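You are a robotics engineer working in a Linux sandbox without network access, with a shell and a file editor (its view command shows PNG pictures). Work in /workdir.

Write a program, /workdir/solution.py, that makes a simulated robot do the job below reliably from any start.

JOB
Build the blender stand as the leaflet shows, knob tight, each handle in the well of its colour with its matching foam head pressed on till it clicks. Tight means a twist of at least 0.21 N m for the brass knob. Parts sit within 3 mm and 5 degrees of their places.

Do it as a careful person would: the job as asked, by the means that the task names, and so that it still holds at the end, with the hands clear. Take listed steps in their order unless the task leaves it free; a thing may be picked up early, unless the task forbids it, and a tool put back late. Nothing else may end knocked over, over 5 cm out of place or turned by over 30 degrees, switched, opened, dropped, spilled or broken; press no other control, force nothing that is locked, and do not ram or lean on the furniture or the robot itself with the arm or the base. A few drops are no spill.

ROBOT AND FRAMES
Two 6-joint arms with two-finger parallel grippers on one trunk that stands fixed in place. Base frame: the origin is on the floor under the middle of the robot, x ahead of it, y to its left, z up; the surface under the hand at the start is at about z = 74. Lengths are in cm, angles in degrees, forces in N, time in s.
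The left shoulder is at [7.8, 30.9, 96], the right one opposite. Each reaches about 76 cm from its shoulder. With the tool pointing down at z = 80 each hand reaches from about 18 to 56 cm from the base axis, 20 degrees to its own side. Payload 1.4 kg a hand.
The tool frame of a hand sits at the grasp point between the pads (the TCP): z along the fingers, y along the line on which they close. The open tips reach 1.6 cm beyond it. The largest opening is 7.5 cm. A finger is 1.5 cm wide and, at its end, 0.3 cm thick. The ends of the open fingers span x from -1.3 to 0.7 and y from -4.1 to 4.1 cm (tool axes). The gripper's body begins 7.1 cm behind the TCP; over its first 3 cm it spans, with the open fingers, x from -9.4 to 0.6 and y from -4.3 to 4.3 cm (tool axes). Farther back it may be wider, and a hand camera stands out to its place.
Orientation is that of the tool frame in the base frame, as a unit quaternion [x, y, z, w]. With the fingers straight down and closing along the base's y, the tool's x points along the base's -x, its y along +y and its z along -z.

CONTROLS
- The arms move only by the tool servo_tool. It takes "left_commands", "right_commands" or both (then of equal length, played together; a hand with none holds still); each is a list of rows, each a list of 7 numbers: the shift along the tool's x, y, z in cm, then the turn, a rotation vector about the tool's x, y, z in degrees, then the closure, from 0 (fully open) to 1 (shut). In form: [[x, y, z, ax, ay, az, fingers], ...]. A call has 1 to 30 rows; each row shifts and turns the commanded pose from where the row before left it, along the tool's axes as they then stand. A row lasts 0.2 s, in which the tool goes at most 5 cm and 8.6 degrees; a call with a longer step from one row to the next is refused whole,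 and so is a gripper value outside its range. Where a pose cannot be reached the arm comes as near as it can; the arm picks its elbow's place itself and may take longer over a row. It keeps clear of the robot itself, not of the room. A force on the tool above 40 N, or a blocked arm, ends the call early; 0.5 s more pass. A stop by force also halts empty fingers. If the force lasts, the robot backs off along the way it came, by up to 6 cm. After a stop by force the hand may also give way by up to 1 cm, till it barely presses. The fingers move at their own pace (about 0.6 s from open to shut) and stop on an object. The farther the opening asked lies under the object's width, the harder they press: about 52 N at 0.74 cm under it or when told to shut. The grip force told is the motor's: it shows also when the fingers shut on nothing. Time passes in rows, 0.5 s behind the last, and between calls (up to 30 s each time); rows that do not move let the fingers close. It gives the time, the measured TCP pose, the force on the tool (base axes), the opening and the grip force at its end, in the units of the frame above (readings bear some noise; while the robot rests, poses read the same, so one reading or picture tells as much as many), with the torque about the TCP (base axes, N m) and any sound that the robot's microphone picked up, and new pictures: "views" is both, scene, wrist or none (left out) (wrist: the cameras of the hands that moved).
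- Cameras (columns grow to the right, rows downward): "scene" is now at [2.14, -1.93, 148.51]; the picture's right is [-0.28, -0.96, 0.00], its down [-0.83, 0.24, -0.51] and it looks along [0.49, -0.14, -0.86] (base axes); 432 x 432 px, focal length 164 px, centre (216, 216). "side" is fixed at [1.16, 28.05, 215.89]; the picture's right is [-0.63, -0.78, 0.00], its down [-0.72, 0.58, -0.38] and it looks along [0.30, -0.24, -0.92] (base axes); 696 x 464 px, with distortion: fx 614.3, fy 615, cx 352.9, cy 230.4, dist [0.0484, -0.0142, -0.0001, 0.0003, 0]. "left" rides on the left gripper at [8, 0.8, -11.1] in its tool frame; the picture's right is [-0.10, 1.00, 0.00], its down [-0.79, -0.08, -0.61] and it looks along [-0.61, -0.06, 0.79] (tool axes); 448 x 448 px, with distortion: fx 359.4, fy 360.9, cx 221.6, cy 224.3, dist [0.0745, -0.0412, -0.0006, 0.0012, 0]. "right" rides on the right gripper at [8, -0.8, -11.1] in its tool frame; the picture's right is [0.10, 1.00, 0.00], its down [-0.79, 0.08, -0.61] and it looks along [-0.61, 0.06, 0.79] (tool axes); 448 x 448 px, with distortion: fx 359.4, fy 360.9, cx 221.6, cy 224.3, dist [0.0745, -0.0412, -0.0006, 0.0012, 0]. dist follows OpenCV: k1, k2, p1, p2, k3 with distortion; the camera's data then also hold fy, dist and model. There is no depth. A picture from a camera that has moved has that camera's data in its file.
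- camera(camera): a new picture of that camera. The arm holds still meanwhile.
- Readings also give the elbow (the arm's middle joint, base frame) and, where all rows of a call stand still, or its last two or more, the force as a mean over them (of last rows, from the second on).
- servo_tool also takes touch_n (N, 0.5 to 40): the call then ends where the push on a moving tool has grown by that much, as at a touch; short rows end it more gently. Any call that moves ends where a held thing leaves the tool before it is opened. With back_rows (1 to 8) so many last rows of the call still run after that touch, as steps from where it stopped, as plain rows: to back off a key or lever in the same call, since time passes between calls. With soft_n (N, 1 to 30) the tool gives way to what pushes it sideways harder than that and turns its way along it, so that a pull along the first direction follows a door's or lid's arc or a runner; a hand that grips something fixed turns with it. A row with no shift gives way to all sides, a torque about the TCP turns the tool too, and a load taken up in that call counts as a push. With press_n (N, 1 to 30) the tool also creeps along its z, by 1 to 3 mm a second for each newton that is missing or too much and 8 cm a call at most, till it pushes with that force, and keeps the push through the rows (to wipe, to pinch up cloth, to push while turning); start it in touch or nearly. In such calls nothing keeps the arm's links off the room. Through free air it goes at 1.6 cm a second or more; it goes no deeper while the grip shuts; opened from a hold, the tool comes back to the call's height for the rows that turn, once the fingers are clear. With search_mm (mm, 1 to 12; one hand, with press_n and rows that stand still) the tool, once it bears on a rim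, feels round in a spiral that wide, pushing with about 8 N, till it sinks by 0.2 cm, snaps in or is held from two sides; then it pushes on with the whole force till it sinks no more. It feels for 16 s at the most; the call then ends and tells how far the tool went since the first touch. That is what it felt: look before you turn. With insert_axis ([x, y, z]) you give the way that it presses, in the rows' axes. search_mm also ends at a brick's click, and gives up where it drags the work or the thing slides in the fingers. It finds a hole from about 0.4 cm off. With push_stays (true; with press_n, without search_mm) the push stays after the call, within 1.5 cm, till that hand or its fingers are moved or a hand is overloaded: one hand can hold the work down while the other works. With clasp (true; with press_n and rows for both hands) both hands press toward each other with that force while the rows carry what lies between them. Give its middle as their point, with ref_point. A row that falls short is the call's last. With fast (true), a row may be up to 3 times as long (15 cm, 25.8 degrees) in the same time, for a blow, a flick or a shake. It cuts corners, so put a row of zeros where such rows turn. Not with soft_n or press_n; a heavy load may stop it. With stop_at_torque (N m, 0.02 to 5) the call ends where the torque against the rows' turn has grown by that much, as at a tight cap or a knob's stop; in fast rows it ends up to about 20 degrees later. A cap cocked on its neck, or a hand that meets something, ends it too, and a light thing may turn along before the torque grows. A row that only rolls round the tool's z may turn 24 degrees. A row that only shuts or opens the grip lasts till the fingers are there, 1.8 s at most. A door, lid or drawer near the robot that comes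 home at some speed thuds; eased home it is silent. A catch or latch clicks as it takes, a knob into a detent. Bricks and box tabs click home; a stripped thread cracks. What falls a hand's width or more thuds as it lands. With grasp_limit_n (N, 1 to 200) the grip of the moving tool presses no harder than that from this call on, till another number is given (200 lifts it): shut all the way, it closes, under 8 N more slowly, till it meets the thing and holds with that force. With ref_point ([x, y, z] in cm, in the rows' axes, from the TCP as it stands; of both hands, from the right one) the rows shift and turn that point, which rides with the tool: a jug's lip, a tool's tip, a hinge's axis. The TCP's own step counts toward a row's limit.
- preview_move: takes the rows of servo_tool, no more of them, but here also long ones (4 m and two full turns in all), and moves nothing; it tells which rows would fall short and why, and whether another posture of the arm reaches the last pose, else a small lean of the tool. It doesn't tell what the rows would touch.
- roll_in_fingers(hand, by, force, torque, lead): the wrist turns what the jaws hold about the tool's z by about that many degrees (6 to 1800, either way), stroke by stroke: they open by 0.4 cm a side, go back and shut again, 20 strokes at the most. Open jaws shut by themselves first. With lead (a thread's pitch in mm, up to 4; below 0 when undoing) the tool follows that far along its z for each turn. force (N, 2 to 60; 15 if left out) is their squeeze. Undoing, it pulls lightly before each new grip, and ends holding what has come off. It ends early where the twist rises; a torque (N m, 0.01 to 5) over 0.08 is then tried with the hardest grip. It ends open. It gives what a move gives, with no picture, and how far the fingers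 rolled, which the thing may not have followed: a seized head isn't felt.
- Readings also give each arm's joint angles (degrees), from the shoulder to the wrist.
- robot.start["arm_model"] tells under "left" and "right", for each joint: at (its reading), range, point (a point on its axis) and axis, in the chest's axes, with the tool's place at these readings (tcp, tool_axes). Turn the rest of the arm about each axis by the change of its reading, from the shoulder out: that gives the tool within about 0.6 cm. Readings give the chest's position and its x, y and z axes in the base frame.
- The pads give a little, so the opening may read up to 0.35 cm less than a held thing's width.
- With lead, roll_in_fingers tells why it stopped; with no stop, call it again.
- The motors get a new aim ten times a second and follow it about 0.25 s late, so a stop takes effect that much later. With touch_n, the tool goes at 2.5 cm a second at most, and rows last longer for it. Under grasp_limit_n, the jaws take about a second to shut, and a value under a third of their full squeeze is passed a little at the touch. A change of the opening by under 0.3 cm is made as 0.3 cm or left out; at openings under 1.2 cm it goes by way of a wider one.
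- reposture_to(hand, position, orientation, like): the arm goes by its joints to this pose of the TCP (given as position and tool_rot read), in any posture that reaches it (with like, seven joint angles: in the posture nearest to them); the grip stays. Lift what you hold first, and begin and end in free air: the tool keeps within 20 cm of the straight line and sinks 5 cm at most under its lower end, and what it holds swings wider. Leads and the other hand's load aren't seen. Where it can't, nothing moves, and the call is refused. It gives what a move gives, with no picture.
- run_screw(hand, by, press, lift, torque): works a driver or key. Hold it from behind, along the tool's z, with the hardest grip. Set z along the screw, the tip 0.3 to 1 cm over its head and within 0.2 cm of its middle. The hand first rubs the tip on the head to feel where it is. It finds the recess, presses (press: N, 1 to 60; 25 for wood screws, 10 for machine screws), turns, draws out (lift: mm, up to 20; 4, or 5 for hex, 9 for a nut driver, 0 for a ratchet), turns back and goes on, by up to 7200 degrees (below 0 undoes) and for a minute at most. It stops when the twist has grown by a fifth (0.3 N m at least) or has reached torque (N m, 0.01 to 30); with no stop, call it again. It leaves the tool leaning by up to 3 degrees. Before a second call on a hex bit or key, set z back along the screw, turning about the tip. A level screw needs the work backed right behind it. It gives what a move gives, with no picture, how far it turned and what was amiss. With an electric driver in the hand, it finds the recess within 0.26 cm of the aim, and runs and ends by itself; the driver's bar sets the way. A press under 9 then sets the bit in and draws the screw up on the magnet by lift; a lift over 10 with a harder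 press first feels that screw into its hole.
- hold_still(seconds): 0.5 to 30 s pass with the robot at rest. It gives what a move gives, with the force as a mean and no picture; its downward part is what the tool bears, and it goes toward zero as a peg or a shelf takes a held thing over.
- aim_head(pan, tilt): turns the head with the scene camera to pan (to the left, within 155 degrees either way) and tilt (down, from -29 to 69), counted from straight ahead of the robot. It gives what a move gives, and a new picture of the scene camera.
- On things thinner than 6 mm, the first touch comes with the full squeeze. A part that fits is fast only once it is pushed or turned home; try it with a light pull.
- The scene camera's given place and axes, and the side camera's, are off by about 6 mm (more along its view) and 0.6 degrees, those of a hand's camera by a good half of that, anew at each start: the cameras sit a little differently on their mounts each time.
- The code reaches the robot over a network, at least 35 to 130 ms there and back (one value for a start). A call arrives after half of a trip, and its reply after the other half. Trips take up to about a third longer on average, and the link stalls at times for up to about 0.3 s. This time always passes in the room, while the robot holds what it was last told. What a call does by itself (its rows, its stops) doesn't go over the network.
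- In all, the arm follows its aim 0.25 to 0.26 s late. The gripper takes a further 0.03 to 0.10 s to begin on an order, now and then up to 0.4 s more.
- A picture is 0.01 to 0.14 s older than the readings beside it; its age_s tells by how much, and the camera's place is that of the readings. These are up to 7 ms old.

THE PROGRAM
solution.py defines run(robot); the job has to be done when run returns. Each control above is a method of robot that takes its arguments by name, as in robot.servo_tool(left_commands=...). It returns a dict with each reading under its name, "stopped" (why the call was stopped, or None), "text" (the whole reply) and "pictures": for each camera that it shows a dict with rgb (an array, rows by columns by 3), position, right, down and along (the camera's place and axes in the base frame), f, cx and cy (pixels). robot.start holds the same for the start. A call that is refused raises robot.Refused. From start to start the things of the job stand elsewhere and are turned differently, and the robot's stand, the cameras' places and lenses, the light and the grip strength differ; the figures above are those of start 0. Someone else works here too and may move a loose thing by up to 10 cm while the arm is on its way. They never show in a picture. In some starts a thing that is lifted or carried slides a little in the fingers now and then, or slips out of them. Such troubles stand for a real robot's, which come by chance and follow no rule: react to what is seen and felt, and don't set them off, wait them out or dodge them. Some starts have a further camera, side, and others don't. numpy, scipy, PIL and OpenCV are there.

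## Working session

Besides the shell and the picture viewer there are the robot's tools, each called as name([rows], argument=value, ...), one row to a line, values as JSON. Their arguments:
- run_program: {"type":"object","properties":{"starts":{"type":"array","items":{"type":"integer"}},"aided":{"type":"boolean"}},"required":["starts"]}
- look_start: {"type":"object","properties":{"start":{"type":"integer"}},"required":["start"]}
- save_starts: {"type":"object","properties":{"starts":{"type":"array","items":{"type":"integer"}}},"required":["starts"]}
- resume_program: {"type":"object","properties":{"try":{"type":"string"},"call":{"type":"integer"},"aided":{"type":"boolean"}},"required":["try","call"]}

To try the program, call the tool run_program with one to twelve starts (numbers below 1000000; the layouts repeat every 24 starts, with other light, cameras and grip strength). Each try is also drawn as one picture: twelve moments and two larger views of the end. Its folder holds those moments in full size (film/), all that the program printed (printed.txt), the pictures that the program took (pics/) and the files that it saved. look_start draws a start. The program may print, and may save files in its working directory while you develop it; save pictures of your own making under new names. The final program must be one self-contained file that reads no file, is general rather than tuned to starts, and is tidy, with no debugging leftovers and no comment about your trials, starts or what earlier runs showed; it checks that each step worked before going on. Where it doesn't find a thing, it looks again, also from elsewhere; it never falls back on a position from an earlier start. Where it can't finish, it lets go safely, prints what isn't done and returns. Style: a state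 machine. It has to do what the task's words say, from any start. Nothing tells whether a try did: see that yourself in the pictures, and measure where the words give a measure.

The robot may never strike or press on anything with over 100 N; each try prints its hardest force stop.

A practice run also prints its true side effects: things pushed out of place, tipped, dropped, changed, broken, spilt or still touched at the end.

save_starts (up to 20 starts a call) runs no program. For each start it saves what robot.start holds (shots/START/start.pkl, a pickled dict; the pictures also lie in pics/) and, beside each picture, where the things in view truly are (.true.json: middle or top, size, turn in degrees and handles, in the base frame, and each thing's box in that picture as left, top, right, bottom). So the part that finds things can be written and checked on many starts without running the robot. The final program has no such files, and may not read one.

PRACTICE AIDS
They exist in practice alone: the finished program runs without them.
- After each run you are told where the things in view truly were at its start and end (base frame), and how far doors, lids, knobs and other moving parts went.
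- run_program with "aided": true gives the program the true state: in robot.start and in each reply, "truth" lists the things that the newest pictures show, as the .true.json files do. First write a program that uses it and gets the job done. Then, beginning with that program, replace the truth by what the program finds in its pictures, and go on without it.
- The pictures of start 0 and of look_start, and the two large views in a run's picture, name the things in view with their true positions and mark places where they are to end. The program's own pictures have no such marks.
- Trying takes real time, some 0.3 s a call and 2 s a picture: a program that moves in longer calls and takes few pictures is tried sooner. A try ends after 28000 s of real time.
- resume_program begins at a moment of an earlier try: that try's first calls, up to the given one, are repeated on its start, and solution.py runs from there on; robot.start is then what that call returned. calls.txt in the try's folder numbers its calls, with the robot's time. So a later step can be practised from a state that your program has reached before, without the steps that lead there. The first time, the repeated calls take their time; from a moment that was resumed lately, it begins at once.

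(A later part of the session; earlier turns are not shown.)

```bash
cd /workdir && cat src/a_geom.py src/b_view.py
```

```text
"""Builds the blender stand: spacer, disc, sleeve and knob on the post, then the handles, then their foam heads.

Lengths are in cm and angles in degrees. Poses are 4 x 4 matrices in the robot's base frame.
"""
import math
from collections import namedtuple

import cv2
import numpy as np
from scipy.optimize import least_squares, minimize
from scipy.spatial import ConvexHull
from scipy.spatial.transform import Rotation

# ---------------------------------------------------------------------------------------------- geometry

X, Y, Z = np.eye(3)


def unit(v):
    v = np.asarray(v, float)
    return v / np.maximum(np.linalg.norm(v, axis=-1, keepdims=True), 1e-12)


def turn(vector):
    """Rotation matrices for rotation vectors in degrees."""
    v = np.radians(np.asarray(vector, float))
    angle = np.linalg.norm(v, axis=-1)[..., None, None]
    x, y, z = np.moveaxis(unit(v), -1, 0)
    k = np.stack([0 * x, -z, y, z, 0 * x, -x, -y, x, 0 * x], -1).reshape(v.shape[:-1] + (3, 3))
    return np.eye(3) + np.sin(angle) * k + (1 - np.cos(angle)) * (k @ k)


def about(axis, angle):
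    return turn(np.asarray(angle, float)[..., None] * axis)


def turn_of(matrix):
    return np.degrees(Rotation.from_matrix(matrix).as_rotvec())


def angle_between(a, b):
    return math.degrees(math.atan2(np.linalg.norm(np.cross(a, b)), np.dot(a, b)))


def swing(a, b):
    """The smallest rotation that takes direction a to direction b."""
    axis = np.cross(a, b)
    if np.linalg.norm(axis) < 1e-9:
        axis = np.cross(a, X if abs(unit(a)[0]) < 0.9 else Y)
    return about(unit(axis), angle_between(a, b))


def pose(position=(0, 0, 0), rotation=np.eye(3)):
    position, rotation = np.asarray(position, float), np.asarray(rotation, float)
    out = np.zeros(np.broadcast_shapes(position.shape[:-1], rotation.shape[:-2]) + (4, 4))
    out[..., :3, :3], out[..., :3, 3], out[..., 3, 3] = rotation, position, 1
    return out


def inverse(t):
    rotation = np.swapaxes(t[..., :3, :3], -1, -2)
    return pose(-(rotation @ t[..., :3, 3:])[..., 0], rotation)


def apply(t, points):
    return np.asarray(points, float) @ np.swapaxes(t[..., :3, :3], -1, -2) + (
        t[..., None, :3, 3] if t.ndim > 2 else t[:3, 3])


def shifted(t, shift):
    out = np.array(t)
    out[..., :3, 3] += shift
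    return out


def nudged(t, step):
    """The pose after a shift and a turn along its own axes."""
    return t @ pose(step[:3], turn(step[3:6]))


def step_to(a, b):
    d = inverse(a) @ b
    return np.r_[d[:3, 3], turn_of(d[:3, :3])]


def blend(a, b, share):
    return nudged(a, step_to(a, b) * share)


def heading(v):
    return math.degrees(math.atan2(v[1], v[0]))


def wrap(angle, period=360.0):
    return (angle + period / 2) % period - period / 2


def nearest_rotation(matrix):
    u, _, v = np.linalg.svd(matrix)
    return u @ v


DOWN = np.diag([-1.0, 1.0, -1.0])


def attitude(yaw, tilt):
    """Tool orientation: facing toward yaw, the fingers tilted forward from straight down."""
    return about(Z, yaw) @ about(Y, -np.asarray(tilt, float)) @ DOWN


# ---------------------------------------------------------------------------------------------- kinematics

HANDS = ("left", "right")
SIDE = {"left": 1.0, "right": -1.0}
SHOULDER_OFFSET, UPPER_ARM, FOREARM, WRIST_DROP = 2.0, 26.4, np.array([24.5, 6.0]), 7.4
WRIST_IN_TOOL = np.array([-4.4, 0.0, -16.63])


class Kinematics:
    """One arm. Its six angles are counted alike for both arms: yaw, three pitches, side bend and roll."""

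    def __init__(self, hand, model):
        self.root = np.array([6.0, 30.0 * SIDE[hand], 96.0])
        self.sign = np.array([-SIDE[hand], 1, 1, 1, -SIDE[hand], -SIDE[hand]])
        self.limits = np.sort([self.from_reading(end) for end in np.transpose(model["range"])], axis=0)

    def from_reading(self, angles):
        return (np.array(angles, float)[[0, 1, 3, 4, 5, 6]] - [0, 0, 0, 0, 90, 0]) * self.sign

    def chain(self, q):
        """The tool's pose, and a point and the axis of each joint."""
        q = np.asarray(q, float)
        r1 = about(Z, q[..., 0])
        r2 = r1 @ about(Y, q[..., 1])
        r3 = r2 @ about(Y, q[..., 2] - 90)
        r4 = r3 @ about(Y, q[..., 3] - 90)
        r5 = r4 @ about(X, -q[..., 4])
        r6 = r5 @ about(Z, -q[..., 5]) @ DOWN
        shoulder = self.root + r1 @ (SHOULDER_OFFSET * X)
        elbow = shoulder + r2 @ (UPPER_ARM * Z)
        bend = elbow + r3 @ (FOREARM[0] * X + FOREARM[1] * Z)
        wrist = bend - r4 @ (WRIST_DROP * Z)
        points = np.stack([self.root + 0 * shoulder, shoulder, elbow, bend, wrist, wrist], -2)
        axes = np.stack([r1 @ Z, r1 @ Y, r1 @ Y, r1 @ Y, -r4 @ X, -r5 @ Z], -2)
        return pose(wrist - r6 @ WRIST_IN_TOOL, r6), points, axes

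    def forward(self, q):
        return self.chain(q)[0]

    def solve(self, tool):
        """Joint angles for tool poses, and how many degrees they keep from the joints' ends."""
        wrist = tool[..., :3, 3] + tool[..., :3, :3] @ WRIST_IN_TOOL - self.root
        yaw = np.degrees(np.arctan2(wrist[..., 1], wrist[..., 0]))
        m = about(Z, -yaw) @ tool[..., :3, :3] @ DOWN
        pitch = np.arctan2(m[..., 0, 2], m[..., 2, 2])
        side = np.degrees(np.arcsin(np.clip(m[..., 1, 2], -1, 1)))
        roll = -np.degrees(np.arctan2(m[..., 1, 0], m[..., 1, 1]))
        out = np.hypot(wrist[..., 0], wrist[..., 1]) + WRIST_DROP * np.sin(pitch) - SHOULDER_OFFSET
        up = wrist[..., 2] + WRIST_DROP * np.cos(pitch)
        forearm = np.linalg.norm(FOREARM)
        cosine = (out ** 2 + up ** 2 - UPPER_ARM ** 2 - forearm ** 2) / (2 * UPPER_ARM * forearm)
        fold = np.arccos(np.clip(cosine, -1, 1))
        lift = np.degrees(np.arctan2(out, up) - np.arctan2(forearm * np.sin(fold), UPPER_ARM + forearm * np.cos(fold)))
        elbow = np.degrees(fold + math.atan2(FOREARM[1], FOREARM[0]))
        q = np.stack([yaw, lift, elbow, np.degrees(pitch) + 180 - lift - elbow, side, roll], -1)
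        margin = np.minimum(q - self.limits[0], self.limits[1] - q).min(-1)
        margin = np.minimum(margin, np.where(abs(cosine) < 1, np.degrees(fold) - 15, -30 * abs(cosine)))
        return q, margin


# ---------------------------------------------------------------------------------------------- pictures

COLOURS = ("teal", "blue", "purple", "pink", "red", "orange", "yellow", "green")  # the wells, counter-clockwise
MATERIALS = {  # hue, its spread, least and most saturation
    "teal": (181, 22, 0.35, 2), "blue": (224, 18, 0.35, 2), "purple": (271, 22, 0.3, 2), "pink": (333, 17, 0.2, 2),
    "red": (361, 11, 0.35, 2), "orange": (23, 10, 0.55, 2), "yellow": (49, 10, 0.5, 2), "green": (118, 26, 0.3, 2),
    "wood": (34, 11, 0.16, 0.56), "brass": (40, 8, 0.47, 2)}


def ramp(value, low, high):
    return np.clip((value - low) / (high - low), 0, 1)


class View:
    """A picture with its camera. The pose has the picture's right, its down and the line of sight as axes."""

    def __init__(self, picture, gain=(1, 1, 1)):
        self.rgb = np.asarray(picture["rgb"], np.float32) * np.float32(gain)
        self.size = np.array(self.rgb.shape[1::-1])
        axes = np.array([picture["right"], picture["down"], picture["along"]], float).T
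        self.pose = pose(picture["position"], nearest_rotation(axes))
        self.focal = np.array([picture["f"], picture.get("fy", picture["f"])], float)
        self.centre = np.array([picture["cx"], picture["cy"]], float)
        self.dist = np.array(picture.get("dist", np.zeros(5)), float)
        hsv = cv2.cvtColor(cv2.GaussianBlur(self.rgb, (0, 0), 0.7), cv2.COLOR_RGB2HSV)
        self.hue, self.saturation, self.value = np.moveaxis(hsv, -1, 0)
        self.masks, self.free = {}, np.ones(self.rgb.shape[:2], np.float32)

    @property
    def eye(self):
        return self.pose[:3, 3]

    def project(self, points):
        p = (np.asarray(points, float) - self.eye) @ self.pose[:3, :3]
        x, y = np.moveaxis(np.clip(p[..., :2] / np.maximum(p[..., 2:], 0.1), -1.6, 1.6), -1, 0)
        k1, k2, p1, p2, k3 = self.dist
        r = np.minimum(x * x + y * y, 1.5)
        radial = 1 + r * (k1 + r * (k2 + r * k3))
        bent = np.stack([x * radial + 2 * p1 * x * y + p2 * (r + 2 * x * x),
                         y * radial + p1 * (r + 2 * y * y) + 2 * p2 * x * y], -1)
        return bent * self.focal + self.centre

    def rays(self, pixels):
        flat = ((np.asarray(pixels, float) - self.centre) / self.focal).reshape(-1, 1, 2)
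        straight = cv2.undistortPoints(flat, np.eye(3), self.dist).reshape(-1, 2)
        return unit(np.c_[straight, np.ones(len(straight))] @ self.pose[:3, :3].T)

    def on_level(self, pixels, height):
        rays = self.rays(pixels)
        return self.eye + rays * ((height - self.eye[2]) / np.minimum(rays[:, 2], -1e-3))[:, None]

    def shows(self, pixels, border=3):
        return ((pixels >= border) & (pixels <= self.size - 1 - border)).all(-1)

    def mask(self, kind):
        """How much each pixel looks like a material, from 0 to 1."""
        if kind not in self.masks:
            self.masks[kind] = self.likeness(kind).astype(np.float32)
        return self.masks[kind]

    def likeness(self, kind):
        hue, saturation, value = self.hue, self.saturation, self.value
        if kind == "bright":
            return self.rgb.mean(2) / 255
        if kind == "white":
            return ramp(saturation, 0.2, 0.12)
        if kind == "drawing":
            return cv2.GaussianBlur(ramp(saturation * value, 12, 40), (0, 0), 1.5)
        if kind == "odd white":
            usual = cv2.medianBlur(np.clip(value, 1, 255).astype(np.uint8), 41)
            odd = ramp(abs(np.log(np.maximum(value, 1) / usual)), 0.03, 0.25) * self.mask("white")
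            return cv2.GaussianBlur(odd, (0, 0), 2)
        middle, width, least, most = MATERIALS[kind]
        return (ramp(abs(wrap(hue - middle)), width + 3, width - 3) * ramp(saturation, least - 0.06, least + 0.06)
                * ramp(saturation, most + 0.06, most - 0.06) * ramp(saturation * value, 7, 17))

    def cover(self, shapes):
        """Notes which pixels are hidden by shapes in front of the camera."""
        for shape, place in shapes:
            for _, _, pixels in shape.outlines(self, place):
                cv2.fillConvexPoly(self.free, np.rint(pixels).astype(np.int32), 0)
        self.free = cv2.erode(self.free, np.ones((9, 9), np.uint8))


def sample(image, pixels, smooth=cv2.INTER_LINEAR):
    pixels = np.asarray(pixels, np.float32)
    grid = pixels.reshape(-1, pixels.shape[-2], 2)
    out = cv2.remap(image, grid[..., 0], grid[..., 1], smooth, borderMode=cv2.BORDER_CONSTANT)
    return out.reshape(pixels.shape[:-1] + image.shape[2:])


def level_grid(low, high, height, step):
    x, y = np.meshgrid(np.arange(low[0], high[0], step), np.arange(low[1], high[1], step), indexing="ij")
    return np.stack([x, y, 0 * x + height], -1)


TABLE_TOP, MAT_TOP, PLATE_TOP = 74.0, 74.8, 76.6


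def spot_plate(view, low, high):
    """Rough pose of the base plate within a rectangle, from the ring of its colours, and how well they match."""
    step, reach = 0.4, 20
    grid = level_grid(np.subtract(low, reach * step), np.add(high, reach * step), PLATE_TOP, step)
    pixels = view.project(grid)
    fields = [cv2.GaussianBlur(sample(view.mask(colour), pixels), (0, 0), 1.5) for colour in COLOURS]
    rows, columns = np.array(grid.shape[:2]) - 2 * reach
    best = (0.0, None)
    for yaw in np.arange(0, 360, 4.0):
        score = 0
        for k, field in enumerate(fields):
            i, j = np.rint(about(Z, yaw + 45 * k)[:2, 0] * 7.8 / step).astype(int) + reach
            score = score + field[i:i + rows, j:j + columns]
        i, j = np.unravel_index(score.argmax(), score.shape)
        if score[i, j] > best[0]:
            best = (float(score[i, j]), pose(grid[i + reach, j + reach], about(Z, yaw)))
    return best[1], best[0]
```

```bash
cd /workdir && cat src/c_fit.py src/d_hand.py
```

```text
# ---------------------------------------------------------------------------------------------- shapes and fitting

Curve = namedtuple("Curve", "points outward facing kind contrast")
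Fit = namedtuple("Fit", "pose share count spread")


class Piece:
    """A convex solid of one material."""

    def __init__(self, corners, kind=None):
        self.corners, self.kind = np.asarray(corners, float), kind
        self.planes = np.unique(ConvexHull(self.corners).equations.round(4), axis=0)
        self.middle = self.corners.mean(0)
        self.radius = np.linalg.norm(self.corners - self.middle, axis=1).max()

    def distance(self, points):
        """About how far points lie outside it; never more than they do."""
        return (points @ self.planes[:, :3].T + self.planes[:, 3]).max(-1)

    def crossed(self, eye, points, grow=0.0):
        """Whether the lines from the eye to the points pass through it."""
        out = np.zeros(len(points), bool)
        near = np.linalg.norm(np.cross(unit(points - eye), self.middle - eye), axis=1) < self.radius + 2 * abs(grow)
        if near.any():
            start = self.planes[:, :3] @ eye + self.planes[:, 3] - grow
            slope = (points[near] - eye) @ self.planes[:, :3].T
            share = -start / np.where(abs(slope) < 1e-9, 1e-9, slope)
            out[near] = np.where(slope < 0, share, 0).max(1) < np.minimum(np.where(slope >= 0, share, 1).min(1), 1)
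        return out


def ring(radius, height, count=32, centre=(0, 0)):
    angles = np.arange(count) * 2 * np.pi / count
    return np.c_[centre[0] + radius * np.cos(angles), centre[1] + radius * np.sin(angles), np.full(count, height)]


def lathed(profile, kind=None, count=32):
    return Piece(np.vstack([ring(radius, height, count) for radius, height in profile]), kind)


def block(low, high, kind=None):
    return Piece([[x, y, z] for x in (low[0], high[0]) for y in (low[1], high[1]) for z in (low[2], high[2])], kind)


def circle(radius, height, kind, count, centre=(0, 0), hole=False, contrast=0.9, facing=1):
    outward = ring(-1.0 if hole else 1.0, 0.0, count)
    return Curve(ring(radius, height, count, centre), outward, facing * Z, kind, contrast)


class Shape:
    """A thing in its own frame, z up from its foot: convex pieces, and edges that lie on its flat faces."""

    def __init__(self, pieces=(), curves=()):
        self.pieces, self.curves = list(pieces), list(curves)

    def hides(self, place, eye, points, grow):
        back = inverse(place)
        eye, points = apply(back, eye), apply(back, points)
        return np.any([piece.crossed(eye, points, grow) for piece in self.pieces] + [np.zeros(len(points), bool)], 0)

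    def outlines(self, view, place):
        """For each piece its outline in a picture: the corners on it and their pixels."""
        for piece in self.pieces:
            pixels = view.project(apply(place, piece.corners))
            order = cv2.convexHull(pixels.astype(np.float32), returnPoints=False)[:, 0]
            yield piece, piece.corners[order], pixels[order]

    def marks(self, view, place, hiders=(), gap=4.0):
        """Points on the edges that a picture should show: place, outward direction, material and contrast."""
        eye = apply(inverse(place), view.eye)
        groups = []
        for piece, corners, pixels in self.outlines(view, place):
            sides = np.roll(pixels, -1, 0) - pixels
            ends = np.cumsum(np.linalg.norm(sides, axis=1))
            if piece.kind is None or ends[-1] < 4 * gap:
                continue
            spots = np.linspace(0, ends[-1], min(int(ends[-1] / gap), 120), endpoint=False) + 0.01
            i = np.searchsorted(ends, spots)
            share = 1 - (ends[i] - spots) / np.linalg.norm(sides[i], axis=1)
            along = (np.roll(corners, -1, 0) - corners)[i]
            points = corners[i] + along * share[:, None]
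            outward = unit(np.cross(along, points - eye))
            outward *= np.sign(((points - piece.middle) * outward).sum(1))[:, None]
            beyond = eye + (points + 0.06 * outward - eye) * 2
            keep = np.ones(len(points), bool)
            for other in self.pieces:
                if other is not piece:
                    keep &= ~other.crossed(eye, beyond if other.kind == piece.kind else points, -0.01)
            groups.append((points[keep], outward[keep], piece.kind, 0.9))
        for curve in self.curves:
            sight = unit(eye - curve.points)
            keep = (sight @ curve.facing > 0.15) & ~self.hides(pose(), eye, curve.points + 0.03 * curve.facing, 0)
            outward = unit(np.cross(np.cross(curve.facing, curve.outward), sight))
            outward *= np.sign((outward * curve.outward).sum(1))[:, None]
            groups.append((curve.points[keep], outward[keep], curve.kind, curve.contrast))
        for points, outward, kind, contrast in groups:
            world = apply(place, points)
            keep = view.shows(view.project(world))
            for shape, where in hiders:
                keep[keep] = ~shape.hides(where, view.eye, world[keep], 0.12)
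            if keep.any():
                yield points[keep], outward[keep], kind, contrast


def find_edges(view, pixels, normals, kind, contrast, span):
    """Along each normal, the offset of the likeliest edge of a material, and whether there is one."""
    steps = np.arange(-span - 2.5, span + 2.6, 0.5)
    line = pixels[:, None] + normals[:, None] * steps[:, None]
    colour = sample(view.rgb, line, cv2.INTER_CUBIC)
    likeness = sample(view.mask(kind), line)
    change = np.linalg.norm(colour[:, 4:] + colour[:, 3:-1] - colour[:, 1:-3] - colour[:, :-4], axis=2) / 2
    before, strength, after = change[:, 1:-3], change[:, 2:-2], change[:, 3:-1]
    inside, outside, offsets = likeness[:, :-8], likeness[:, 8:], steps[4:-4]
    match = ramp(inside - outside, 0, 0.1) if kind == "bright" else inside * (1 - contrast * outside)
    score = (np.sqrt(np.minimum(strength, 60)) * match * (strength >= before) * (strength >= after)
             * np.exp(-0.5 * (offsets / span) ** 2))
    at = np.arange(len(pixels)), score.argmax(1)
    bend = np.minimum(before[at] - 2 * strength[at] + after[at], -1e-6)
    offset = offsets[at[1]] + np.clip(0.25 * (before[at] - after[at]) / bend, -0.3, 0.3)
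    return offset, (score[at] > 0) & (match[at] > 0.25) & (strength[at] > 7)


def fit(sights, shape, start, pivot, sigma, spans=(7, 4, 2.5, 2)):
    """Moves a shape from its start pose till its edges lie on those in the pictures.

    Each sight is a view with the things that may hide the shape in it. The shape shifts and turns along the
    pivot's axes, and sigma says how far it is expected to. The result tells what share of its edges was found,
    and the covariance of the step.
    """
    sigma, step, local = np.asarray(sigma, float), np.zeros(6), inverse(pivot) @ start
    info, expected, error = np.diag(sigma ** -2), 0, np.zeros(0)
    for span in spans:
        place, found, expected = nudged(pivot, step) @ local, [], 0
        for view, hiders in sights:
            for points, outward, kind, contrast in shape.marks(view, place, hiders):
                pixels = view.project(apply(place, points))
                normals = unit(view.project(apply(place, points + 0.01 * outward)) - pixels)
                offset, ok = find_edges(view, pixels, normals, kind, contrast, span)
                expected += len(points)
                found.append((view, points[ok], normals[ok], (pixels + normals * offset[:, None])[ok]))
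        merged = [(view, *(np.vstack([f[k] for f in found if f[0] is view]) for k in (1, 2, 3)))
                  for view, _ in sights if any(f[0] is view for f in found)]
        if sum(len(f[1]) for f in merged) < 6:
            return Fit(start, 0.0, 0, np.diag(sigma ** 2))

        def misses(x):
            moved = nudged(pivot, x) @ local
            return np.concatenate([((v.project(apply(moved, p)) - t) * n).sum(1) for v, p, n, t in merged])

        for scale in (0.6, 0.4, 0.25, 0.2):
            error = misses(step)
            slope = np.array([(misses(step + 1e-3 * e) - error) / 1e-3 for e in np.eye(6)]).T
            weight = 1.5 / (1 + (error / (scale * span + 0.1)) ** 2)
            info = slope.T @ (slope * weight[:, None]) + np.diag(sigma ** -2)
            step = step - np.linalg.solve(info, slope.T @ (weight * error) + step / sigma ** 2)
        error = misses(step)
    count = int((abs(error) < 1.1).sum())
    return Fit(nudged(pivot, step) @ local, count / max(expected, 1), count, np.linalg.inv(info))


# ---------------------------------------------------------------------------------------------- the hand

OPEN = 7.5
FINGER_SECTIONS = ((1.6, -0.55, 0.3), (-1.05, -2.9, 1.0), (-3.2, -4.9, 1.9), (-4.7, -9.8, 3.0), (-6.0, -9.8, 3.0))
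FINGERS = {side: Shape([Piece([(x, side * y, z) for z, heel, thick in sections for x in (heel, 0.65) for y in (0, thick)])
                        for sections in (FINGER_SECTIONS[:3], FINGER_SECTIONS[2:])]) for side in (1, -1)}
RAIL = Shape([block((-9.4, -4.5, -8.0), (0.65, 4.5, -5.6))])
BACK_OF_HAND = Shape([block((-7.4, -3, -20), (-1.4, 3, -8)), block((-1.4, -1, -11.6), (7, 1, -10.6)),
                      block((6.4, -2, -12.7), (9.6, 2, -9.5))])
FINGER_BALLS = np.array([(x, y, z, r) for z, y, r, xs in (
    (1.4, 0.2, 0.25, (-0.4, 0.45)), (0.3, 0.35, 0.38, (-1.4, -0.5, 0.3)), (-1.0, 0.55, 0.55, (-2.4, -1.2, 0.1)),
    (-2.6, 0.95, 0.9, (-3.7, -2.0, -0.3)), (-4.8, 1.5, 1.35, (-8.6, -6.6, -4.6, -2.6, -0.6))) for x in xs])
HAND_BALLS = np.array([(x, y, -7.0, 1.3) for x in (-8.4, -5.8, -3.2, -0.6) for y in (-3.3, -1.1, 1.1, 3.3)]
                      + [(-4.4, 0, z, 3.1) for z in (-11, -14.5, -18)] + [(x, 0, -11.1, 0.8) for x in (0.5, 2.5, 4.5)]
                      + [(8, y, -11.1, 1.7) for y in (-0.8, 0.8)])


def hand_shapes(tool, gap, whole=True):
    """The shapes of a hand with their poses; its own camera sees only the front part."""
    fingers = [(shape, tool @ pose(side * gap / 2 * Y)) for side, shape in FINGERS.items()]
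    return fingers + [(RAIL, tool)] + [(BACK_OF_HAND, tool)] * whole


def hand_balls(gap):
    """Balls (x, y, z, radius) that fill the hand, in its tool frame."""
    finger = FINGER_BALLS + [0, gap / 2, 0, 0]
    return np.vstack([finger, finger * [1, -1, 1, 1], HAND_BALLS])
```

```bash
cd /workdir && cat src/e_parts.py src/f_bench.py src/g_find.py
```

```text
# ---------------------------------------------------------------------------------------------- the parts

WELL_RING = 6.2


def well(colour):
    return about(Z, 45 * COLOURS.index(colour)) @ X * WELL_RING


def petal(colour):
    """The edge of a well's coloured field, where it is clear of the plate's rim."""
    edge = math.degrees(math.asin(0.3 / 1.74))
    inner, outer = np.linspace(90 + edge, 270 - edge, 8), np.array([-90 - edge, -78, -56, 56, 78, 90 + edge])
    outward = about(Z, np.r_[inner, outer, 90 + edge, -90 - edge]) @ X
    points = (np.r_[[WELL_RING] * 8, [7.94] * 6, 7.07, 7.07][:, None] * X
              + np.r_[[1.2] * 8, [1.5] * 6, 1.35, 1.35][:, None] * outward)
    spin = about(Z, heading(well(colour)))
    return Curve(points @ spin.T, outward @ spin.T, Z, colour, 0.9)


def bore(height, facing):
    """The mouth of a square bore."""
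    outward = np.repeat(ring(-1.0, 0.0, 4), 6, 0)
    along = np.tile(np.linspace(-0.38, 0.38, 6), 4)[:, None] * np.cross(Z, outward)
    return Curve(height * Z - 0.52 * outward + along, outward, facing * Z, "bright", 0.9)


def handle_shape(colour):
    return Shape([lathed([(0.55, 0), (0.65, 0.15), (0.65, 5.5)], colour),
                  lathed([(0.65, 5.5), (1.25, 6.3), (1.25, 7.7)], colour),
                  lathed([(0.38, 7.7), (0.38, 8.5)], None, 12)])


def head_shape(colour):
    dome = [(1.4, 0.5), (1.4, 0.95), (1.31, 1.35), (1.1, 1.73), (0.78, 2.04), (0.38, 2.24), (0.01, 2.3)]
    return Shape([lathed(dome, colour, 24), lathed([(1.44, 0), (1.44, 0.5)])])


PLATE = Shape([lathed([(9.5, -1.8), (9.5, 0)])],
              [petal(c) for c in COLOURS] + [circle(0.75, 0, c, 10, well(c), hole=True) for c in COLOURS]
              + [circle(9.5, 0, "bright", 80)])
POST = Shape([block((-0.5, -0.5, 0), (0.5, 0.5, 9.85)), lathed([(0.25, 9.85), (0.25, 10.95)], count=12)])
SPACER = Shape([lathed([(1.4, 0), (1.4, 3.4)], "wood")], [bore(3.4, 1), bore(0, -1)])
SLEEVE = Shape([lathed([(1.1, 0), (1.1, 4.0)], "white")], [bore(4.0, 1), bore(0, -1)])
KNOB = Shape([lathed([(1.3, 0), (1.48, 0.25), (1.48, 1.55), (1.2, 2.0)], "brass")])
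DISC = Shape([lathed([(7.5, 0), (7.5, 0.6)], "wood", 72), lathed([(1.6, 0.6), (1.6, 2.4)], "wood")],
             [bore(2.4, 1)] + [circle(0.75, 0.6, "bright", 14, well(c), hole=True) for c in COLOURS])


def petals_seen(view, plate):
    """The camera's pose mended so that the coloured fields near the plate's rough pose fall on the plate."""
    spots, pixels = [], []
    for colour in COLOURS:
        spot = apply(plate, unit(well(colour)) * 7.65)
        guess = view.project(spot)
        size = np.linalg.norm(view.project(spot + view.pose[:3, 0]) - guess)
        _, _, stats, middles = cv2.connectedComponentsWithStats((view.mask(colour) > 0.5).astype(np.uint8))
        misses = np.linalg.norm(middles[1:] - guess, axis=1) + 1e3 * (stats[1:, 4] < size ** 2)
        if len(misses) and misses.min() < 2 * size:
            spots.append(unit(well(colour)) * 7.65)
            pixels.append(middles[1 + misses.argmin()])
    if len(spots) < 4:
        return plate

    def misses(step):
        return np.r_[(view.project(apply(nudged(plate, step), spots)) - pixels).ravel() / 2, step / [2, 2, 2, 4, 4, 6]]

    return nudged(plate, least_squares(misses, np.zeros(6), loss="cauchy").x)


class Part:
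    """A loose part, round about its z axis.

    Its profile runs from the middle of its foot to that of its top: radius, height, and whether the stretch up to
    there is of its material. Grips are the heights at which it may be taken, and lean is how far from upright it
    may be set down.
    """

    def __init__(self, name, material, shape, profile, grips, lean, square=False):
        self.name, self.material, self.shape, self.grips, self.lean, self.square = name, material, shape, grips, lean, square
        self.profile = np.array(profile, float)
        self.radius, self.height = self.profile[:, :2].max(0)
        self.pose, self.seated = None, False
        stations = []
        for low, high in zip(self.profile, self.profile[1:]):
            side = (high - low)[:2]
            count = math.ceil(np.linalg.norm(side) / max(1.3, self.radius / 2))
            for share in (np.arange(count) + 0.5) / count:
                r, z = low[:2] + side * share
                stations.append((r, z, *unit([side[1], -side[0]]), r * np.linalg.norm(side) / count, high[2]))
        self.stations = np.array(stations)

    @property
    def middle(self):
        return apply(self.pose, self.height / 2 * Z)

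    def width(self, height):
        return 2 * np.interp(height, self.profile[1:-1, 1], self.profile[1:-1, 0])

    def depth(self, axes):
        """How far its lowest point lies under the middle of its foot when its axis points that way."""
        rise = np.asarray(axes)[..., 2:]
        return (self.profile[:, 0] * np.sqrt(np.maximum(1 - rise ** 2, 0)) - self.profile[:, 1] * rise).max(-1)


def tube(radius, height):
    return [(0, 0, 1), (radius, 0, 1), (radius, height, 1), (0, height, 1)]


def all_parts():
    disc = [(0, 0, 1), (7.5, 0, 1), (7.5, 0.6, 1), (1.6, 0.601, 1), (1.6, 2.4, 1), (0, 2.4, 1)]
    handle = [(0, 0, 1), (0.65, 0, 1), (0.65, 5.5, 1), (1.25, 6.3, 1), (1.25, 7.7, 1), (0.4, 7.7, 1), (0, 8.5, 0)]
    head = [(0, 0, 0), (1.44, 0, 0), (1.42, 0.5, 0), (1.38, 1.1, 1), (1.1, 1.73, 1), (0.55, 2.18, 1), (0, 2.3, 1)]
    parts = [Part("spacer", "wood", SPACER, tube(1.4, 3.4), [2.1], 15, True),
             Part("disc", "wood", DISC, disc, [1.7], 4, True),
             Part("sleeve", "white", SLEEVE, tube(1.1, 4.0), [2.6], 12, True),
             Part("knob", "brass", KNOB, tube(1.45, 1.9), [1.1], 25)]
    parts += [Part(f"{c} handle", c, handle_shape(c), handle, [6.6, 3.5], 0) for c in COLOURS]
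    parts += [Part(f"{c} head", c, head_shape(c), head, [1.1], 25) for c in COLOURS]
    return {part.name: part for part in parts}


# ---------------------------------------------------------------------------------------------- the bench

MAP_LOW, MAP_HIGH, MAP_STEP = np.array([-30.0, -56.0]), np.array([30.0, 56.0]), 0.4
RACK_TOP, CLOTH_TOP = 77.0, 79.0


def layers(views, points, kind):
    """A mask at some points as each picture has it, and whether that picture shows them."""
    pixels = [view.project(points) for view in views]
    return (np.array([sample(view.mask(kind), p) for view, p in zip(views, pixels)]),
            np.array([sample(view.free, p) > 0.99 for view, p in zip(views, pixels)]))


def agreed(views, points, kind):
    values, shown = layers(views, points, kind)
    return (values * shown).sum(0) / (shown.sum(0) + 0.2)


class Bench:
    """What stands on the table. Its maps lie in the plate's frame."""

    def __init__(self, plate):
        self.plate, self.parts = plate, all_parts()
        self.mat, self.leaflet, self.clutter = None, None, []

    def level(self, height):
        return apply(self.plate, level_grid(MAP_LOW, MAP_HIGH, height - self.plate[2, 3], MAP_STEP))

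    def local(self, points):
        return apply(inverse(self.plate), points)

    def within_mat(self, points):
        """How far inside the mat's edge points lie."""
        p = self.local(points)[..., :2]
        return np.minimum(p - self.mat[0], self.mat[1] - p).min(-1)

    def floor(self, points, reach=0.0):
        return np.where(self.within_mat(points) > -reach, MAT_TOP, TABLE_TOP)

    def find_mat(self, views):
        light = ramp(agreed(views, self.level(MAT_TOP), "bright"), 0.3, 0.55)
        middle = np.rint(-MAP_LOW / MAP_STEP).astype(int)
        self.mat = np.zeros((2, 2))
        for axis, band in enumerate((light[:, middle[1] - 65:middle[1] + 65].T, light[middle[0] - 40:middle[0] + 25])):
            rise = np.convolve(np.median(band, 0), [1, 1, 0, -1, -1], "same")[3:-3]
            places = MAP_LOW[axis] + MAP_STEP * (np.arange(len(rise)) + 3)
            self.mat[:, axis] = places[(rise * (places < -10.5)).argmin()], places[(rise * (places > 10.5)).argmax()]

    def find_leaflet(self, views):
        """The leaning sheet behind the mat is the plane on which the pictures agree about its drawings."""
        across, up = np.meshgrid(np.arange(-36, 36, 0.4), np.arange(1, 17, 0.4))
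        sheet = np.stack([0 * up, across, up], -1)

        def place(x):
            return self.plate @ pose([x[0], 0, TABLE_TOP - self.plate[2, 3]], about(Z, x[2]) @ about(Y, x[1]))

        def discord(x):
            values, shown = layers(views, apply(place(x), sheet[:, 50:-50]), "drawing")
            mean = (values * shown).sum(0) / np.maximum(shown.sum(0), 1)
            return ((values - mean) ** 2 * shown).sum() / max((values ** 2 * shown).sum(), 1e-6)

        x = min(([self.mat[1, 0] + gap, 28, yaw] for gap in range(1, 12) for yaw in (-8, 0, 8)), key=discord)
        x = minimize(discord, x, method="Nelder-Mead",
                     options={"initial_simplex": x + np.r_[np.zeros((1, 3)), np.diag([0.6, 3, 3])], "xatol": 0.1}).x
        drawn = (agreed(views, apply(place(x), sheet), "drawing") > 0.4).sum(0)
        spread = np.cumsum(drawn) / max(drawn.sum(), 1)
        ends = across[0, np.searchsorted(spread, [0.03, 0.97]).clip(0, len(spread) - 1)]
        self.leaflet = place(x) @ pose(ends.mean() * Y)

    def find_clutter(self, views):
        """The racks and the cloth: wide patches of wood or colour that belong to no part."""
        self.clutter = []
        for top, level, kind, size in ((RACK_TOP, RACK_TOP - 0.3, "wood", 3), (CLOTH_TOP, 76.5, "drawing", 11)):
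            points = self.level(level)
            taken = (agreed(views, points, kind) > 0.6) & (np.linalg.norm(self.local(points)[..., :2], axis=-1) > 10.5)
            taken &= (self.within_mat(points) > 0) == (kind == "wood")
            taken &= (self.local(points)[..., 0] > self.mat[0, 0]) & (self.to_leaflet(points) > 1)
            for x, y, radius, _ in self.columns():
                taken &= np.hypot(points[..., 0] - x, points[..., 1] - y) > radius + 0.8
            taken = cv2.morphologyEx(taken.astype(np.uint8), cv2.MORPH_OPEN, np.ones((size, size), np.uint8))
            taken = cv2.morphologyEx(taken, cv2.MORPH_CLOSE, np.ones((7, 7), np.uint8))
            self.clutter.append((top, cv2.distanceTransform(1 - taken, cv2.DIST_L2, 5) * MAP_STEP - 0.4))

    def to_leaflet(self, points):
        p = apply(inverse(self.leaflet), points)
        outside = np.stack([-p[..., 0], abs(p[..., 1]) - 22, p[..., 2] - 31], -1)
        return np.linalg.norm(np.maximum(outside, 0), axis=-1) + np.minimum(outside.max(-1), 0)

    def columns(self, skip=()):
        """Upright columns (x, y, radius, top) that cover the stand and the parts."""
        x, y, z = self.plate[:3, 3]
        out = [(x, y, 9.5, z)] + [(x, y, 0.7, z + 9.9), (x, y, 0.3, z + 11)] * ("post" not in skip)
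        for part in self.parts.values():
            if part.pose is None or part.name in skip:
                continue
            slope = math.sqrt(max(1 - part.pose[2, 2] ** 2, 0))
            if part.name == "disc":
                rings = [(7.5, 0.6), (1.6, 2.4)]
            elif slope * part.height < 0.7:
                rings = [(part.radius, part.height if part.pose[2, 2] > 0 else 0)]
            else:
                rings = [(part.width(h) / 2, h) for h in np.linspace(0.4, part.height - 0.6, math.ceil(part.height))]
            for radius, height in rings:
                x, y, z = apply(part.pose, height * Z)
                out.append((x, y, radius, z + radius * slope))
        return np.array(out)

    def clearance(self, centres, radii, skip=()):
        """For each set of balls the least room they have from everything on the table, seen from above."""
        room = np.minimum(centres[..., 2] - self.floor(centres, 0.5) + 0.5, self.to_leaflet(centres))
        cells = np.clip((self.local(centres)[..., :2] - MAP_LOW) / MAP_STEP + 0.5, 0, (MAP_HIGH - MAP_LOW) / MAP_STEP - 1)
        things = [(field[cells[..., 0].astype(int), cells[..., 1].astype(int)], top) for top, field in self.clutter]
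        low, high = centres.reshape(-1, 3).min(0) - 7, centres.reshape(-1, 3).max(0) + 7
        things += [(np.hypot(centres[..., 0] - x, centres[..., 1] - y) - radius, top)
                   for x, y, radius, top in self.columns(skip)
                   if top > low[2] and low[0] - radius < x < high[0] + radius and low[1] - radius < y < high[1] + radius]
        for aside, top in things:
            above = centres[..., 2] - top
            room = np.minimum(room, np.hypot(np.maximum(aside, 0), np.maximum(above, 0))
                              + np.minimum(np.maximum(aside, above), 0))
        return (room - radii).min(-1)

    def hiders(self, skip=()):
        return [(POST, self.plate), (PLATE, self.plate)] + [
            (part.shape, part.pose) for part in self.parts.values() if part.pose is not None and part.name not in skip]


# ---------------------------------------------------------------------------------------------- finding the parts

def dot(a, b):
    return (a * b).sum(-1, keepdims=True)


def likeness_in(view, part, feet, axes):
    """How well a picture shows a part at each of many poses, and how much of it is in view there."""
    feet, axes = feet[:, None], axes[:, None]
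    sight = unit(feet + axes * part.height / 2 - view.eye)
    side = unit(np.cross(axes, sight) + 1e-6)
    front, up = np.cross(axes, side), np.cross(sight, side)
    angles = np.radians(np.arange(15, 360, 30))[:, None]
    outward = np.cos(angles) * side + np.sin(angles) * up
    radial = unit(outward - dot(outward, axes) * axes)
    corner = (dot(outward, axes) * part.profile[:, 1] + dot(outward, radial) * part.profile[:, 0]).argmax(-1)
    rim = feet + axes * part.profile[corner, 1:2] + radial * part.profile[corner, :1]
    walls = part.stations[(part.stations[:, 2] > 0.9) & (part.stations[:, 0] > part.radius / 3)]
    for sign in (1, -1):
        rim = np.concatenate([rim, feet + axes * walls[:, 1:2] + sign * side * walls[:, :1]], 1)
        outward = np.concatenate([outward, sign * side + 0 * walls[:, :1]], 1)
    gap = 0.15 if part.material == "white" else 0.25 + part.radius / 30
    outside = view.project(rim + gap * outward)
    shown = sample(view.free, outside)
    if part.material == "white":
        inside = view.project(rim - gap * outward)
        step = np.log((sample(view.value, inside) + 10) / (sample(view.value, outside) + 10))
        plain = sample(view.mask("white"), view.project(rim - 0.6 * outward))
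        edge = np.tanh(abs(step) / 0.15) * sample(view.mask("white"), inside) * plain
        return (edge * shown).sum(1) / (shown.sum(1) + 1), shown.mean(1)
    r, z, across, along, area, coloured = np.repeat(part.stations, 6, 0).T[..., None]
    angles = np.tile(angles[::2] + np.radians(15), (len(part.stations), 1))
    radial = np.cos(angles) * side + np.sin(angles) * front
    pixels = view.project(feet + axes * z + radial * r * 0.85)
    weight = (np.maximum(-dot(radial * across + axes * along, sight), 0) * area)[..., 0] * sample(view.free, pixels)
    mask = view.mask(part.material)
    body = (weight * (1 - abs(sample(mask, pixels) - coloured[:, 0]))).sum(1) / (weight.sum(1) + 1e-6)
    some = (weight * sample(mask, pixels)).sum(1) / (weight.sum(1) + 1e-6)
    spill = (sample(mask, outside) * shown).sum(1) / (shown.sum(1) + 1e-6)
    return body * ramp(some, 0, 0.15) * (1 - spill), shown.mean(1)


def likeness(views, part, feet, axes):
    """The same over several pictures; a near one counts more."""
    total, weights = 0, 1e-3
    for view in views:
        score, shown = likeness_in(view, part, feet, axes)
        weight = ramp(shown, 0.4, 1) * 30 / np.linalg.norm(feet - view.eye, axis=1)
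        total, weights = total + score * weight, weights + weight
    return total / (weights + 0.05)


def best_views(views, point, count):
    """The nearest pictures that show a point."""
    showing = [view for view in views if sample(view.free, view.project(point[None])) > 0.99]
    return sorted(showing, key=lambda view: np.linalg.norm(view.eye - point))[:count]


def seeds(bench, views, part, near=None):
    """Spots just above the table where the pictures agree on a part's material, the likeliest first."""
    points = bench.level(75.7)
    allowed = (bench.local(points)[..., 0] > bench.mat[0, 0] - 5) & (bench.to_leaflet(points) > -0.5)
    if near is not None:
        allowed &= np.linalg.norm(points[..., :2] - near[:2], axis=-1) < 14
    field = agreed(views, points, "odd white" if part.material == "white" else part.material)
    size = max(0.5, part.radius / 2) / MAP_STEP
    field = (cv2.GaussianBlur(field, (0, 0), size) - 0.8 * cv2.GaussianBlur(field, (0, 0), 3.5 * size)) * allowed
    field *= np.where(np.linalg.norm(bench.local(points)[..., :2], axis=-1) < 10, 0.3, 1)
    peaks = (field >= cv2.dilate(field, np.ones((7, 7)))) & (field > 0.04)
    return points[peaks][np.argsort(-field[peaks])[:14 if part.material in ("white", "wood") else 7]]


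def rest(bench, part, middles, axes, lift=0.0):
    """The feet of a part that rests on the mat or the table under given middles."""
    feet = middles - axes * part.height / 2
    feet[:, 2] = bench.floor(middles) + part.depth(axes) + lift
    return feet


def polish(bench, views, part, foot, axis, spread):
    """A random search near a pose: spread gives its steps along the table, upward, and of the axis."""
    rng = np.random.default_rng(0)
    middle = foot + axis * part.height / 2
    for scale in (1, 0.7, 0.45, 0.3):
        noise = rng.normal(size=(120, 6)) * np.array(spread)[[0, 0, 1, 2, 2, 2]] * scale
        noise[0] = 0
        middles, axes = middle + noise[:, :3], unit(axis + noise[:, 3:])
        feet = middles - axes * part.height / 2
        feet[:, 2] = np.maximum(feet[:, 2], bench.floor(middles, -1.5) + part.depth(axes) - 0.15)
        feet[:, 2] = np.minimum(feet[:, 2], bench.floor(middles, 1.5) + part.depth(axes) + 0.15)
        scores = likeness(views, part, feet, axes)
        best = scores.argmax()
        middle, axis = feet[best] + axes[best] * part.height / 2, axes[best]
    return scores[best], feet[best], axis


def search_at(bench, views, part, seed, slopes):
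    """The likeliest pose of a part through a spot, with its axis at one of some slopes from upright."""
    views = best_views(views, seed, 5)
    axes = np.vstack([about(Z, np.arange(0, 360, 20 if 0 < slope < 180 else 360)) @ about(Y, slope) @ Z
                      for slope in slopes])
    offsets = level_grid((-0.8, -0.8), (0.9, 0.9), 0, 0.4 if len(axes) < 5 else 0.8).reshape(-1, 3)
    slides = np.arange(-3, 3.1, 1.5) if part.height > 6 and len(axes) > 5 else np.zeros(1)
    a, o, s = np.indices((len(axes), len(offsets), len(slides))).reshape(3, -1)
    feet = rest(bench, part, seed + offsets[o] + axes[a] * slides[s, None], axes[a])
    scores = likeness(views, part, feet, axes[a]) + np.zeros(len(a))
    best = scores.argmax()
    if scores[best] < 0.25:
        return scores[best], feet[best], axes[a[best]]
    return polish(bench, views, part, feet[best], axes[a[best]], (0.3, 0.25, 0.15 * (len(axes) > 1)))


def search(bench, views, part, near=None):
    """The likeliest poses of a part in some pictures, as (score, pose), the best first."""
    spots = seeds(bench, views, part, near)
    found = [search_at(bench, views, part, seed, [0]) for seed in spots]
    if part.name != "disc" and max([f[0] for f in found] + [0]) < 0.7:
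        slopes = [45, 90] if part.square else [45, 90] if part.height > 6 else [45, 90, 135, 180]
        found += [(score - 0.04, foot, axis) for seed in spots for score, foot, axis in
                  [search_at(bench, views, part, seed, slopes)]]
    return [(score, pose(foot, swing(Z, axis))) for score, foot, axis in sorted(found, key=lambda f: -f[0])]
```

```bash
cd /workdir && cat dev/e4.py dev/e7.py dev/cal5.py dev/mos.py dev/t2.py dev/lib.py; cat mont.py up.py; grep -n "class Kinematics" -A70 dev/core.py | grep -n "def " 
```

```text
import pickle
np.set_printoptions(precision=2, suppress=True, linewidth=160)
def MOUNT(h):
    s=-SIDE[h]
    return pose([8.04,-0.8*s,-11.12],nearest_rotation(np.array([[0.0975*s,0.9952,0],[-0.787,0.077*s,-0.6121],[-0.6092,0.0597*s,0.7908]]).T))
class Rig:
    def __init__(s,robot):
        s.r=robot; s.last=robot.start; s.log=[('start',dict(robot.start))]
        s.K={h:Kinematics(h,robot.start['arm_model'][h]) for h in HANDS}
        s.cmd={h:s.read(h) for h in HANDS}; s.g={h:0 for h in HANDS}
    def read(s,h): return pose(s.last[h+'_position'],Rotation.from_quat(s.last[h+'_tool_rot']).as_matrix())
    def play(s,h,poses,tag,views=None,**kw):
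        rows=[]
        for T in poses:
            rows.append([*map(float,step_to(s.cmd[h],T)),s.g[h]]); s.cmd[h]=T
        while rows:
            k=dict(kw); k[h+'_commands']=rows[:30]; rows=rows[30:]
            if views and not rows: k['views']=views
            rep=s.r.servo_tool(**k); rep['cmd']=s.cmd[h]; rep['hand']=h; s.last=rep; s.log.append((tag,dict(rep)))
        return rep
    def go(s,h,T,tag,views=None,wait=3):
        q0=s.K[h].solve(s.cmd[h])[0]; q1,m=s.K[h].solve(T); assert m>0,(tag,m)
        P=s.K[h].forward(q0+(q1-q0)*np.linspace(0,1,21)[:,None])
        d=np.array([step_to(a,b) for a,b in zip(P,P[1:])])
        n=max(1,math.ceil(20*max(np.linalg.norm(d[:,:3],axis=1).max()/3,np.linalg.norm(d[:,3:],axis=1).max()/7)))
        P=list(s.K[h].forward(q0+(q1-q0)*np.linspace(0,1,n+1)[1:,None]))
        rep=s.play(h,P+[P[-1]]*wait,tag,views)
        if rep['stopped']: print(tag,rep['stopped'])
        return rep
    def lag(s,h): return s.K[h].solve(s.cmd[h])[0]-s.K[h].solve(s.read(h))[0]
    def degauss(s,h,amp,seq,rows):
        q=s.K[h].solve(s.cmd[h])[0]; P=[]
        for i,a in enumerate(seq): P+=[s.K[h].forward(q+np.array(amp)*a*(-1)**i)]*rows
        return s.play(h,P+[s.K[h].forward(q)]*2,'degauss')
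    def save(s): pickle.dump(s.log,open('log.pkl','wb'))
def run(robot):
    b=Rig(robot)
    try:
        park={h:pose([24,SIDE[h]*45,103],attitude(SIDE[h]*30,10)) for h in HANDS}
        for h in HANDS: b.go(h,park[h],'park',wait=0)
        r=robot.aim_head(pan=0,tilt=55); b.log.append(('scene',r))
        B,sc=spot_plate(View(r['pictures']['scene']),(25,-35),(75,35)); B=B[:3,3]
        def look(h,p,dist,yaw,slope,tag):
            k=b.K[h]; M=MOUNT(h)
            Y_,S_,D_=[a.ravel() for a in np.meshgrid(np.arange(-120,121,5.),np.arange(10,66,5.),dist+np.array([-4,0,4,8]))]
            R=attitude(Y_,S_-20); u=about(Y,-20)@Z
            T=pose(p-(R@(M[:3,3]+D_[:,None]*u)[...,None])[...,0],R)
            q,m=k.solve(T); cam=(T@M)[:,:3,3]
            ok=(m>8)&(T[:,2,3]>93)&(cam[:,2]>92)&(T[:,0,3]<B[0]+2)&(T[:,0,3]>20)&(cam[:,0]>14)
            c=((Y_-yaw)/20)**2+((S_-slope)/10)**2+((D_-dist)/4)**2+1e3*~ok
            i=c.argmin()
            if ok[i]: b.go(h,T[i],tag,'wrist',wait=2)
        for h in HANDS:
            s=SIDE[h]; y0=heading(B-b.K[h].root)
            for dx,dy in ((-15,32),(8,32),(8,14),(-15,11)):
                p=B+[dx,s*dy,0]; look(h,p,40,heading(p-b.K[h].root),25 if dx<0 else 35,'survey')
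            for dy,sl,d in ((0,25,30),(45,35,30),(35,60,32),(0,55,30),(-35,60,32),(-50,35,30)):
                look(h,B,d,y0+s*dy,sl,'cal')
            b.go(h,park[h],'park',wait=0)
    finally:
        b.save()
from lib import *
def calib(run,sub=None):
    L=pickle.load(open(run+'/log.pkl','rb')); st=L[0][1]
    K={h:Kinematics(h,st['arm_model'][h]) for h in HANDS}
    M0={h:inverse(rd(st,h))@View(st['pictures'][h]).pose for h in HANDS}
    B0=spot_plate(View([r for t,r in L if t=='scene'][0]['pictures']['scene']),(25,-35),(75,35))[0]
    obs=[];V=[]
    for t,r in L:
        if t not in('survey','cal'): continue
        h=r['hand']; v=View(r['pictures'][h]); q=K[h].solve(v.pose@inverse(M0[h]))[0]; V.append((t,h,q,r['pictures'][h]))
        B,sc=spot_plate(v,B0[:2,3]-7,B0[:2,3]+7)
        if sc<3.5: continue
        B=petals_seen(v,B); f=fit([(v,[(POST,B)]+hand_shapes(rd(r,h),7.5,False))],PLATE,B,B,[2,2,2,5,5,5])
        if f.share>.6 and f.count>120:
            seen=inverse(f.pose)@v.pose; c=seen[:3,3]
            A=np.eye(6); A[:3,3:]=np.radians(np.cross(np.eye(3),c))
            W=np.linalg.inv(np.linalg.cholesky(f.spread+A@np.diag(np.repeat([.05,.12],3)**2)@A.T))
            obs.append((HANDS.index(h),q,inverse(seen),W))
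    def res(x):
        P=inverse(pose(x[:3],about(Z,x[3]))); y=x[4:].reshape(2,2,6); out=[]
        for i,q,b,W in obs:
            h=HANDS[i]; e=P@K[h].forward(q+y[i,0])@nudged(M0[h],y[i,1])@b
            out.append(W@np.r_[e[:3,3],turn_of(e[:3,:3])])
        return np.r_[np.concatenate(out),(x-x0)/sig]
    x0=np.r_[B0[:3,3],heading(B0[:3,0]),np.zeros(24)]; sig=np.r_[5,5,float(os.environ.get('SZ',.05)),10,np.tile([2]*6+[.25]*3+[.3]*3,2)]
    t0=time.time(); s=least_squares(res,x0); x=s.x; y=x[4:].reshape(2,2,6)
    print(run[-7:],len(obs),x[:4],'rms %.2f'%s.fun[:-28].std(),y[0,0],y[1,0],'%.1fs'%(time.time()-t0))
    out=[]
    for t,h,q,p in V:
        i=HANDS.index(h); T=K[h].forward(q+y[i,0]); out.append((t,h,T,T@nudged(M0[h],y[i,1]),p))
    pickle.dump((y,M0),open(run+'/cal.pkl','wb'))
    pickle.dump((pose(x[:3],about(Z,x[3])),out),open(run+'/views.pkl','wb'))
if __name__=='__main__':
    for run in sys.argv[1:]: calib(run)
from lib import *
def load(run):
    B,out=pickle.load(open(run+'/views.pkl','rb')); V=[]
    def mk(t,h,T,C,p,gain):
        v=View(p,gain); v.pose=C; v.hand=h; v.tool=T; v.tag=t
        v.cover(hand_shapes(T,7.5,False)); return v
    W={h:[] for h in HANDS}
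    for o in out:
        v=mk(*o,(1,1,1)); px=v.project(apply(B,ring(3.5,0,24))); ok=sample(v.free.astype(np.float32),px)>.99
        if ok.sum()>8: W[v.hand].append(np.median(sample(v.rgb,px)[ok],0))
    return B,[mk(*o,200/np.median(W[o[1]],0)) for o in out]
def true_parts(s,B):
    b=PL[s%24][:2,3]; Bt=pose([round((b[0]-46)/5)*5+46,round((b[1]+2)/5)*5-2,76.6]); E=B@inverse(Bt); out={}
    for n,t in truth(s).items():
        w=n.split(); name=(w[0]+' '+w[2]) if len(w)==3 else w[1]
        out[name]=(E@pose(t['centre'],about(Z,t['yaw'])),t['tilt'],t['size'][2])
    return out
from mos import *
for s in map(int,sys.argv[1:]):
    B,V=load('runs/008_start%d'%s); b=Bench(B); t0=time.time()
    b.find_mat(V); b.find_leaflet(V); lf=inverse(B)@b.leaflet
    print('==',s,b.mat.ravel(),lf[:2,3],'lean %.1f yaw %.1f'%(angle_between(lf[:3,2],Z),heading(lf[:3,0])),'%.1fs'%(time.time()-t0))
    T=true_parts(s,B); line=[]
    for n,p in b.parts.items():
        r=search(b,V,p)
        if not r: line.append(n+' NONE'); continue
        sc,p.pose=r[0]; other=[x[0] for x in r if np.linalg.norm(apply(x[1],p.height/2*Z)-p.middle)>3]+[0]
        e=np.linalg.norm(p.middle-T[n][0][:3,3]) if n in T else -1; tl=angle_between(p.pose[:3,2],Z)
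        if e>.7 or sc<.7 or other[0]>sc-.15 or tl>5 or (n in T and T[n][1]>5): line.append('%s %.2f/%.2f e%.1f t%d(%s)'%(n,sc,other[0],e,tl,T[n][1] if n in T else '?'))
    print('; '.join(line),'%.1fs'%(time.time()-t0))
    b.find_clutter(V); pickle.dump(b.__dict__|{'parts':{n:p.pose for n,p in b.parts.items()}},open('runs/008_start%d/bench.pkl'%s,'wb'))
import sys,pickle,time,os; sys.path.insert(0,'/workdir/dev'); sys.path.insert(0,'/workdir')
for f in ('a_geom','b_view','c_fit','d_hand','e_parts','f_bench','g_find'): exec(open('/workdir/src/%s.py'%f).read())
from mont import mont
from truth import truth,PL
np.set_printoptions(precision=2,suppress=True,linewidth=170)
def rd(r,h): return pose(r[h+'_position'],Rotation.from_quat(r[h+'_tool_rot']).as_matrix())
import sys,cv2,numpy as np
def mont(ims,cols,out):
    h=max(i.shape[0] for i in ims); w=max(i.shape[1] for i in ims)
    rows=(len(ims)+cols-1)//cols
    M=np.zeros((rows*h,cols*w,3),np.uint8)
    for k,i in enumerate(ims):
        r,c=divmod(k,cols); M[r*h:r*h+i.shape[0],c*w:c*w+i.shape[1]]=i
    cv2.imwrite(out,M)
if __name__=='__main__':
    out=sys.argv[1]; cols=int(sys.argv[2]); s=float(sys.argv[3])
    ims=[]
    for f in sys.argv[4:]:
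        i=cv2.resize(cv2.imread(f),None,fx=s,fy=s,interpolation=cv2.INTER_CUBIC)
        cv2.putText(i,f.split('/')[-1][:-4],(3,14),0,0.5,(0,255,255),1); ims.append(i)
    mont(ims,cols,out)
import sys,cv2
# up.py in out scale [x0 y0 x1 y1]
im=cv2.imread(sys.argv[1]); s=float(sys.argv[3])
if len(sys.argv)>4:
    x0,y0,x1,y1=map(int,sys.argv[4:8]); im=im[y0:y1,x0:x1]
cv2.imwrite(sys.argv[2],cv2.resize(im,None,fx=s,fy=s,interpolation=cv2.INTER_CUBIC))
4:122-    def __init__(self, hand, model):
9:127-    def from_reading(self, angles):
12:130-    def chain(self, q):
29:147-    def forward(self, q):
32:150-    def solve(self, tool):
59:177-def ramp(value, low, high):
66:184-    def __init__(self, picture, gain=(1, 1, 1)):
```

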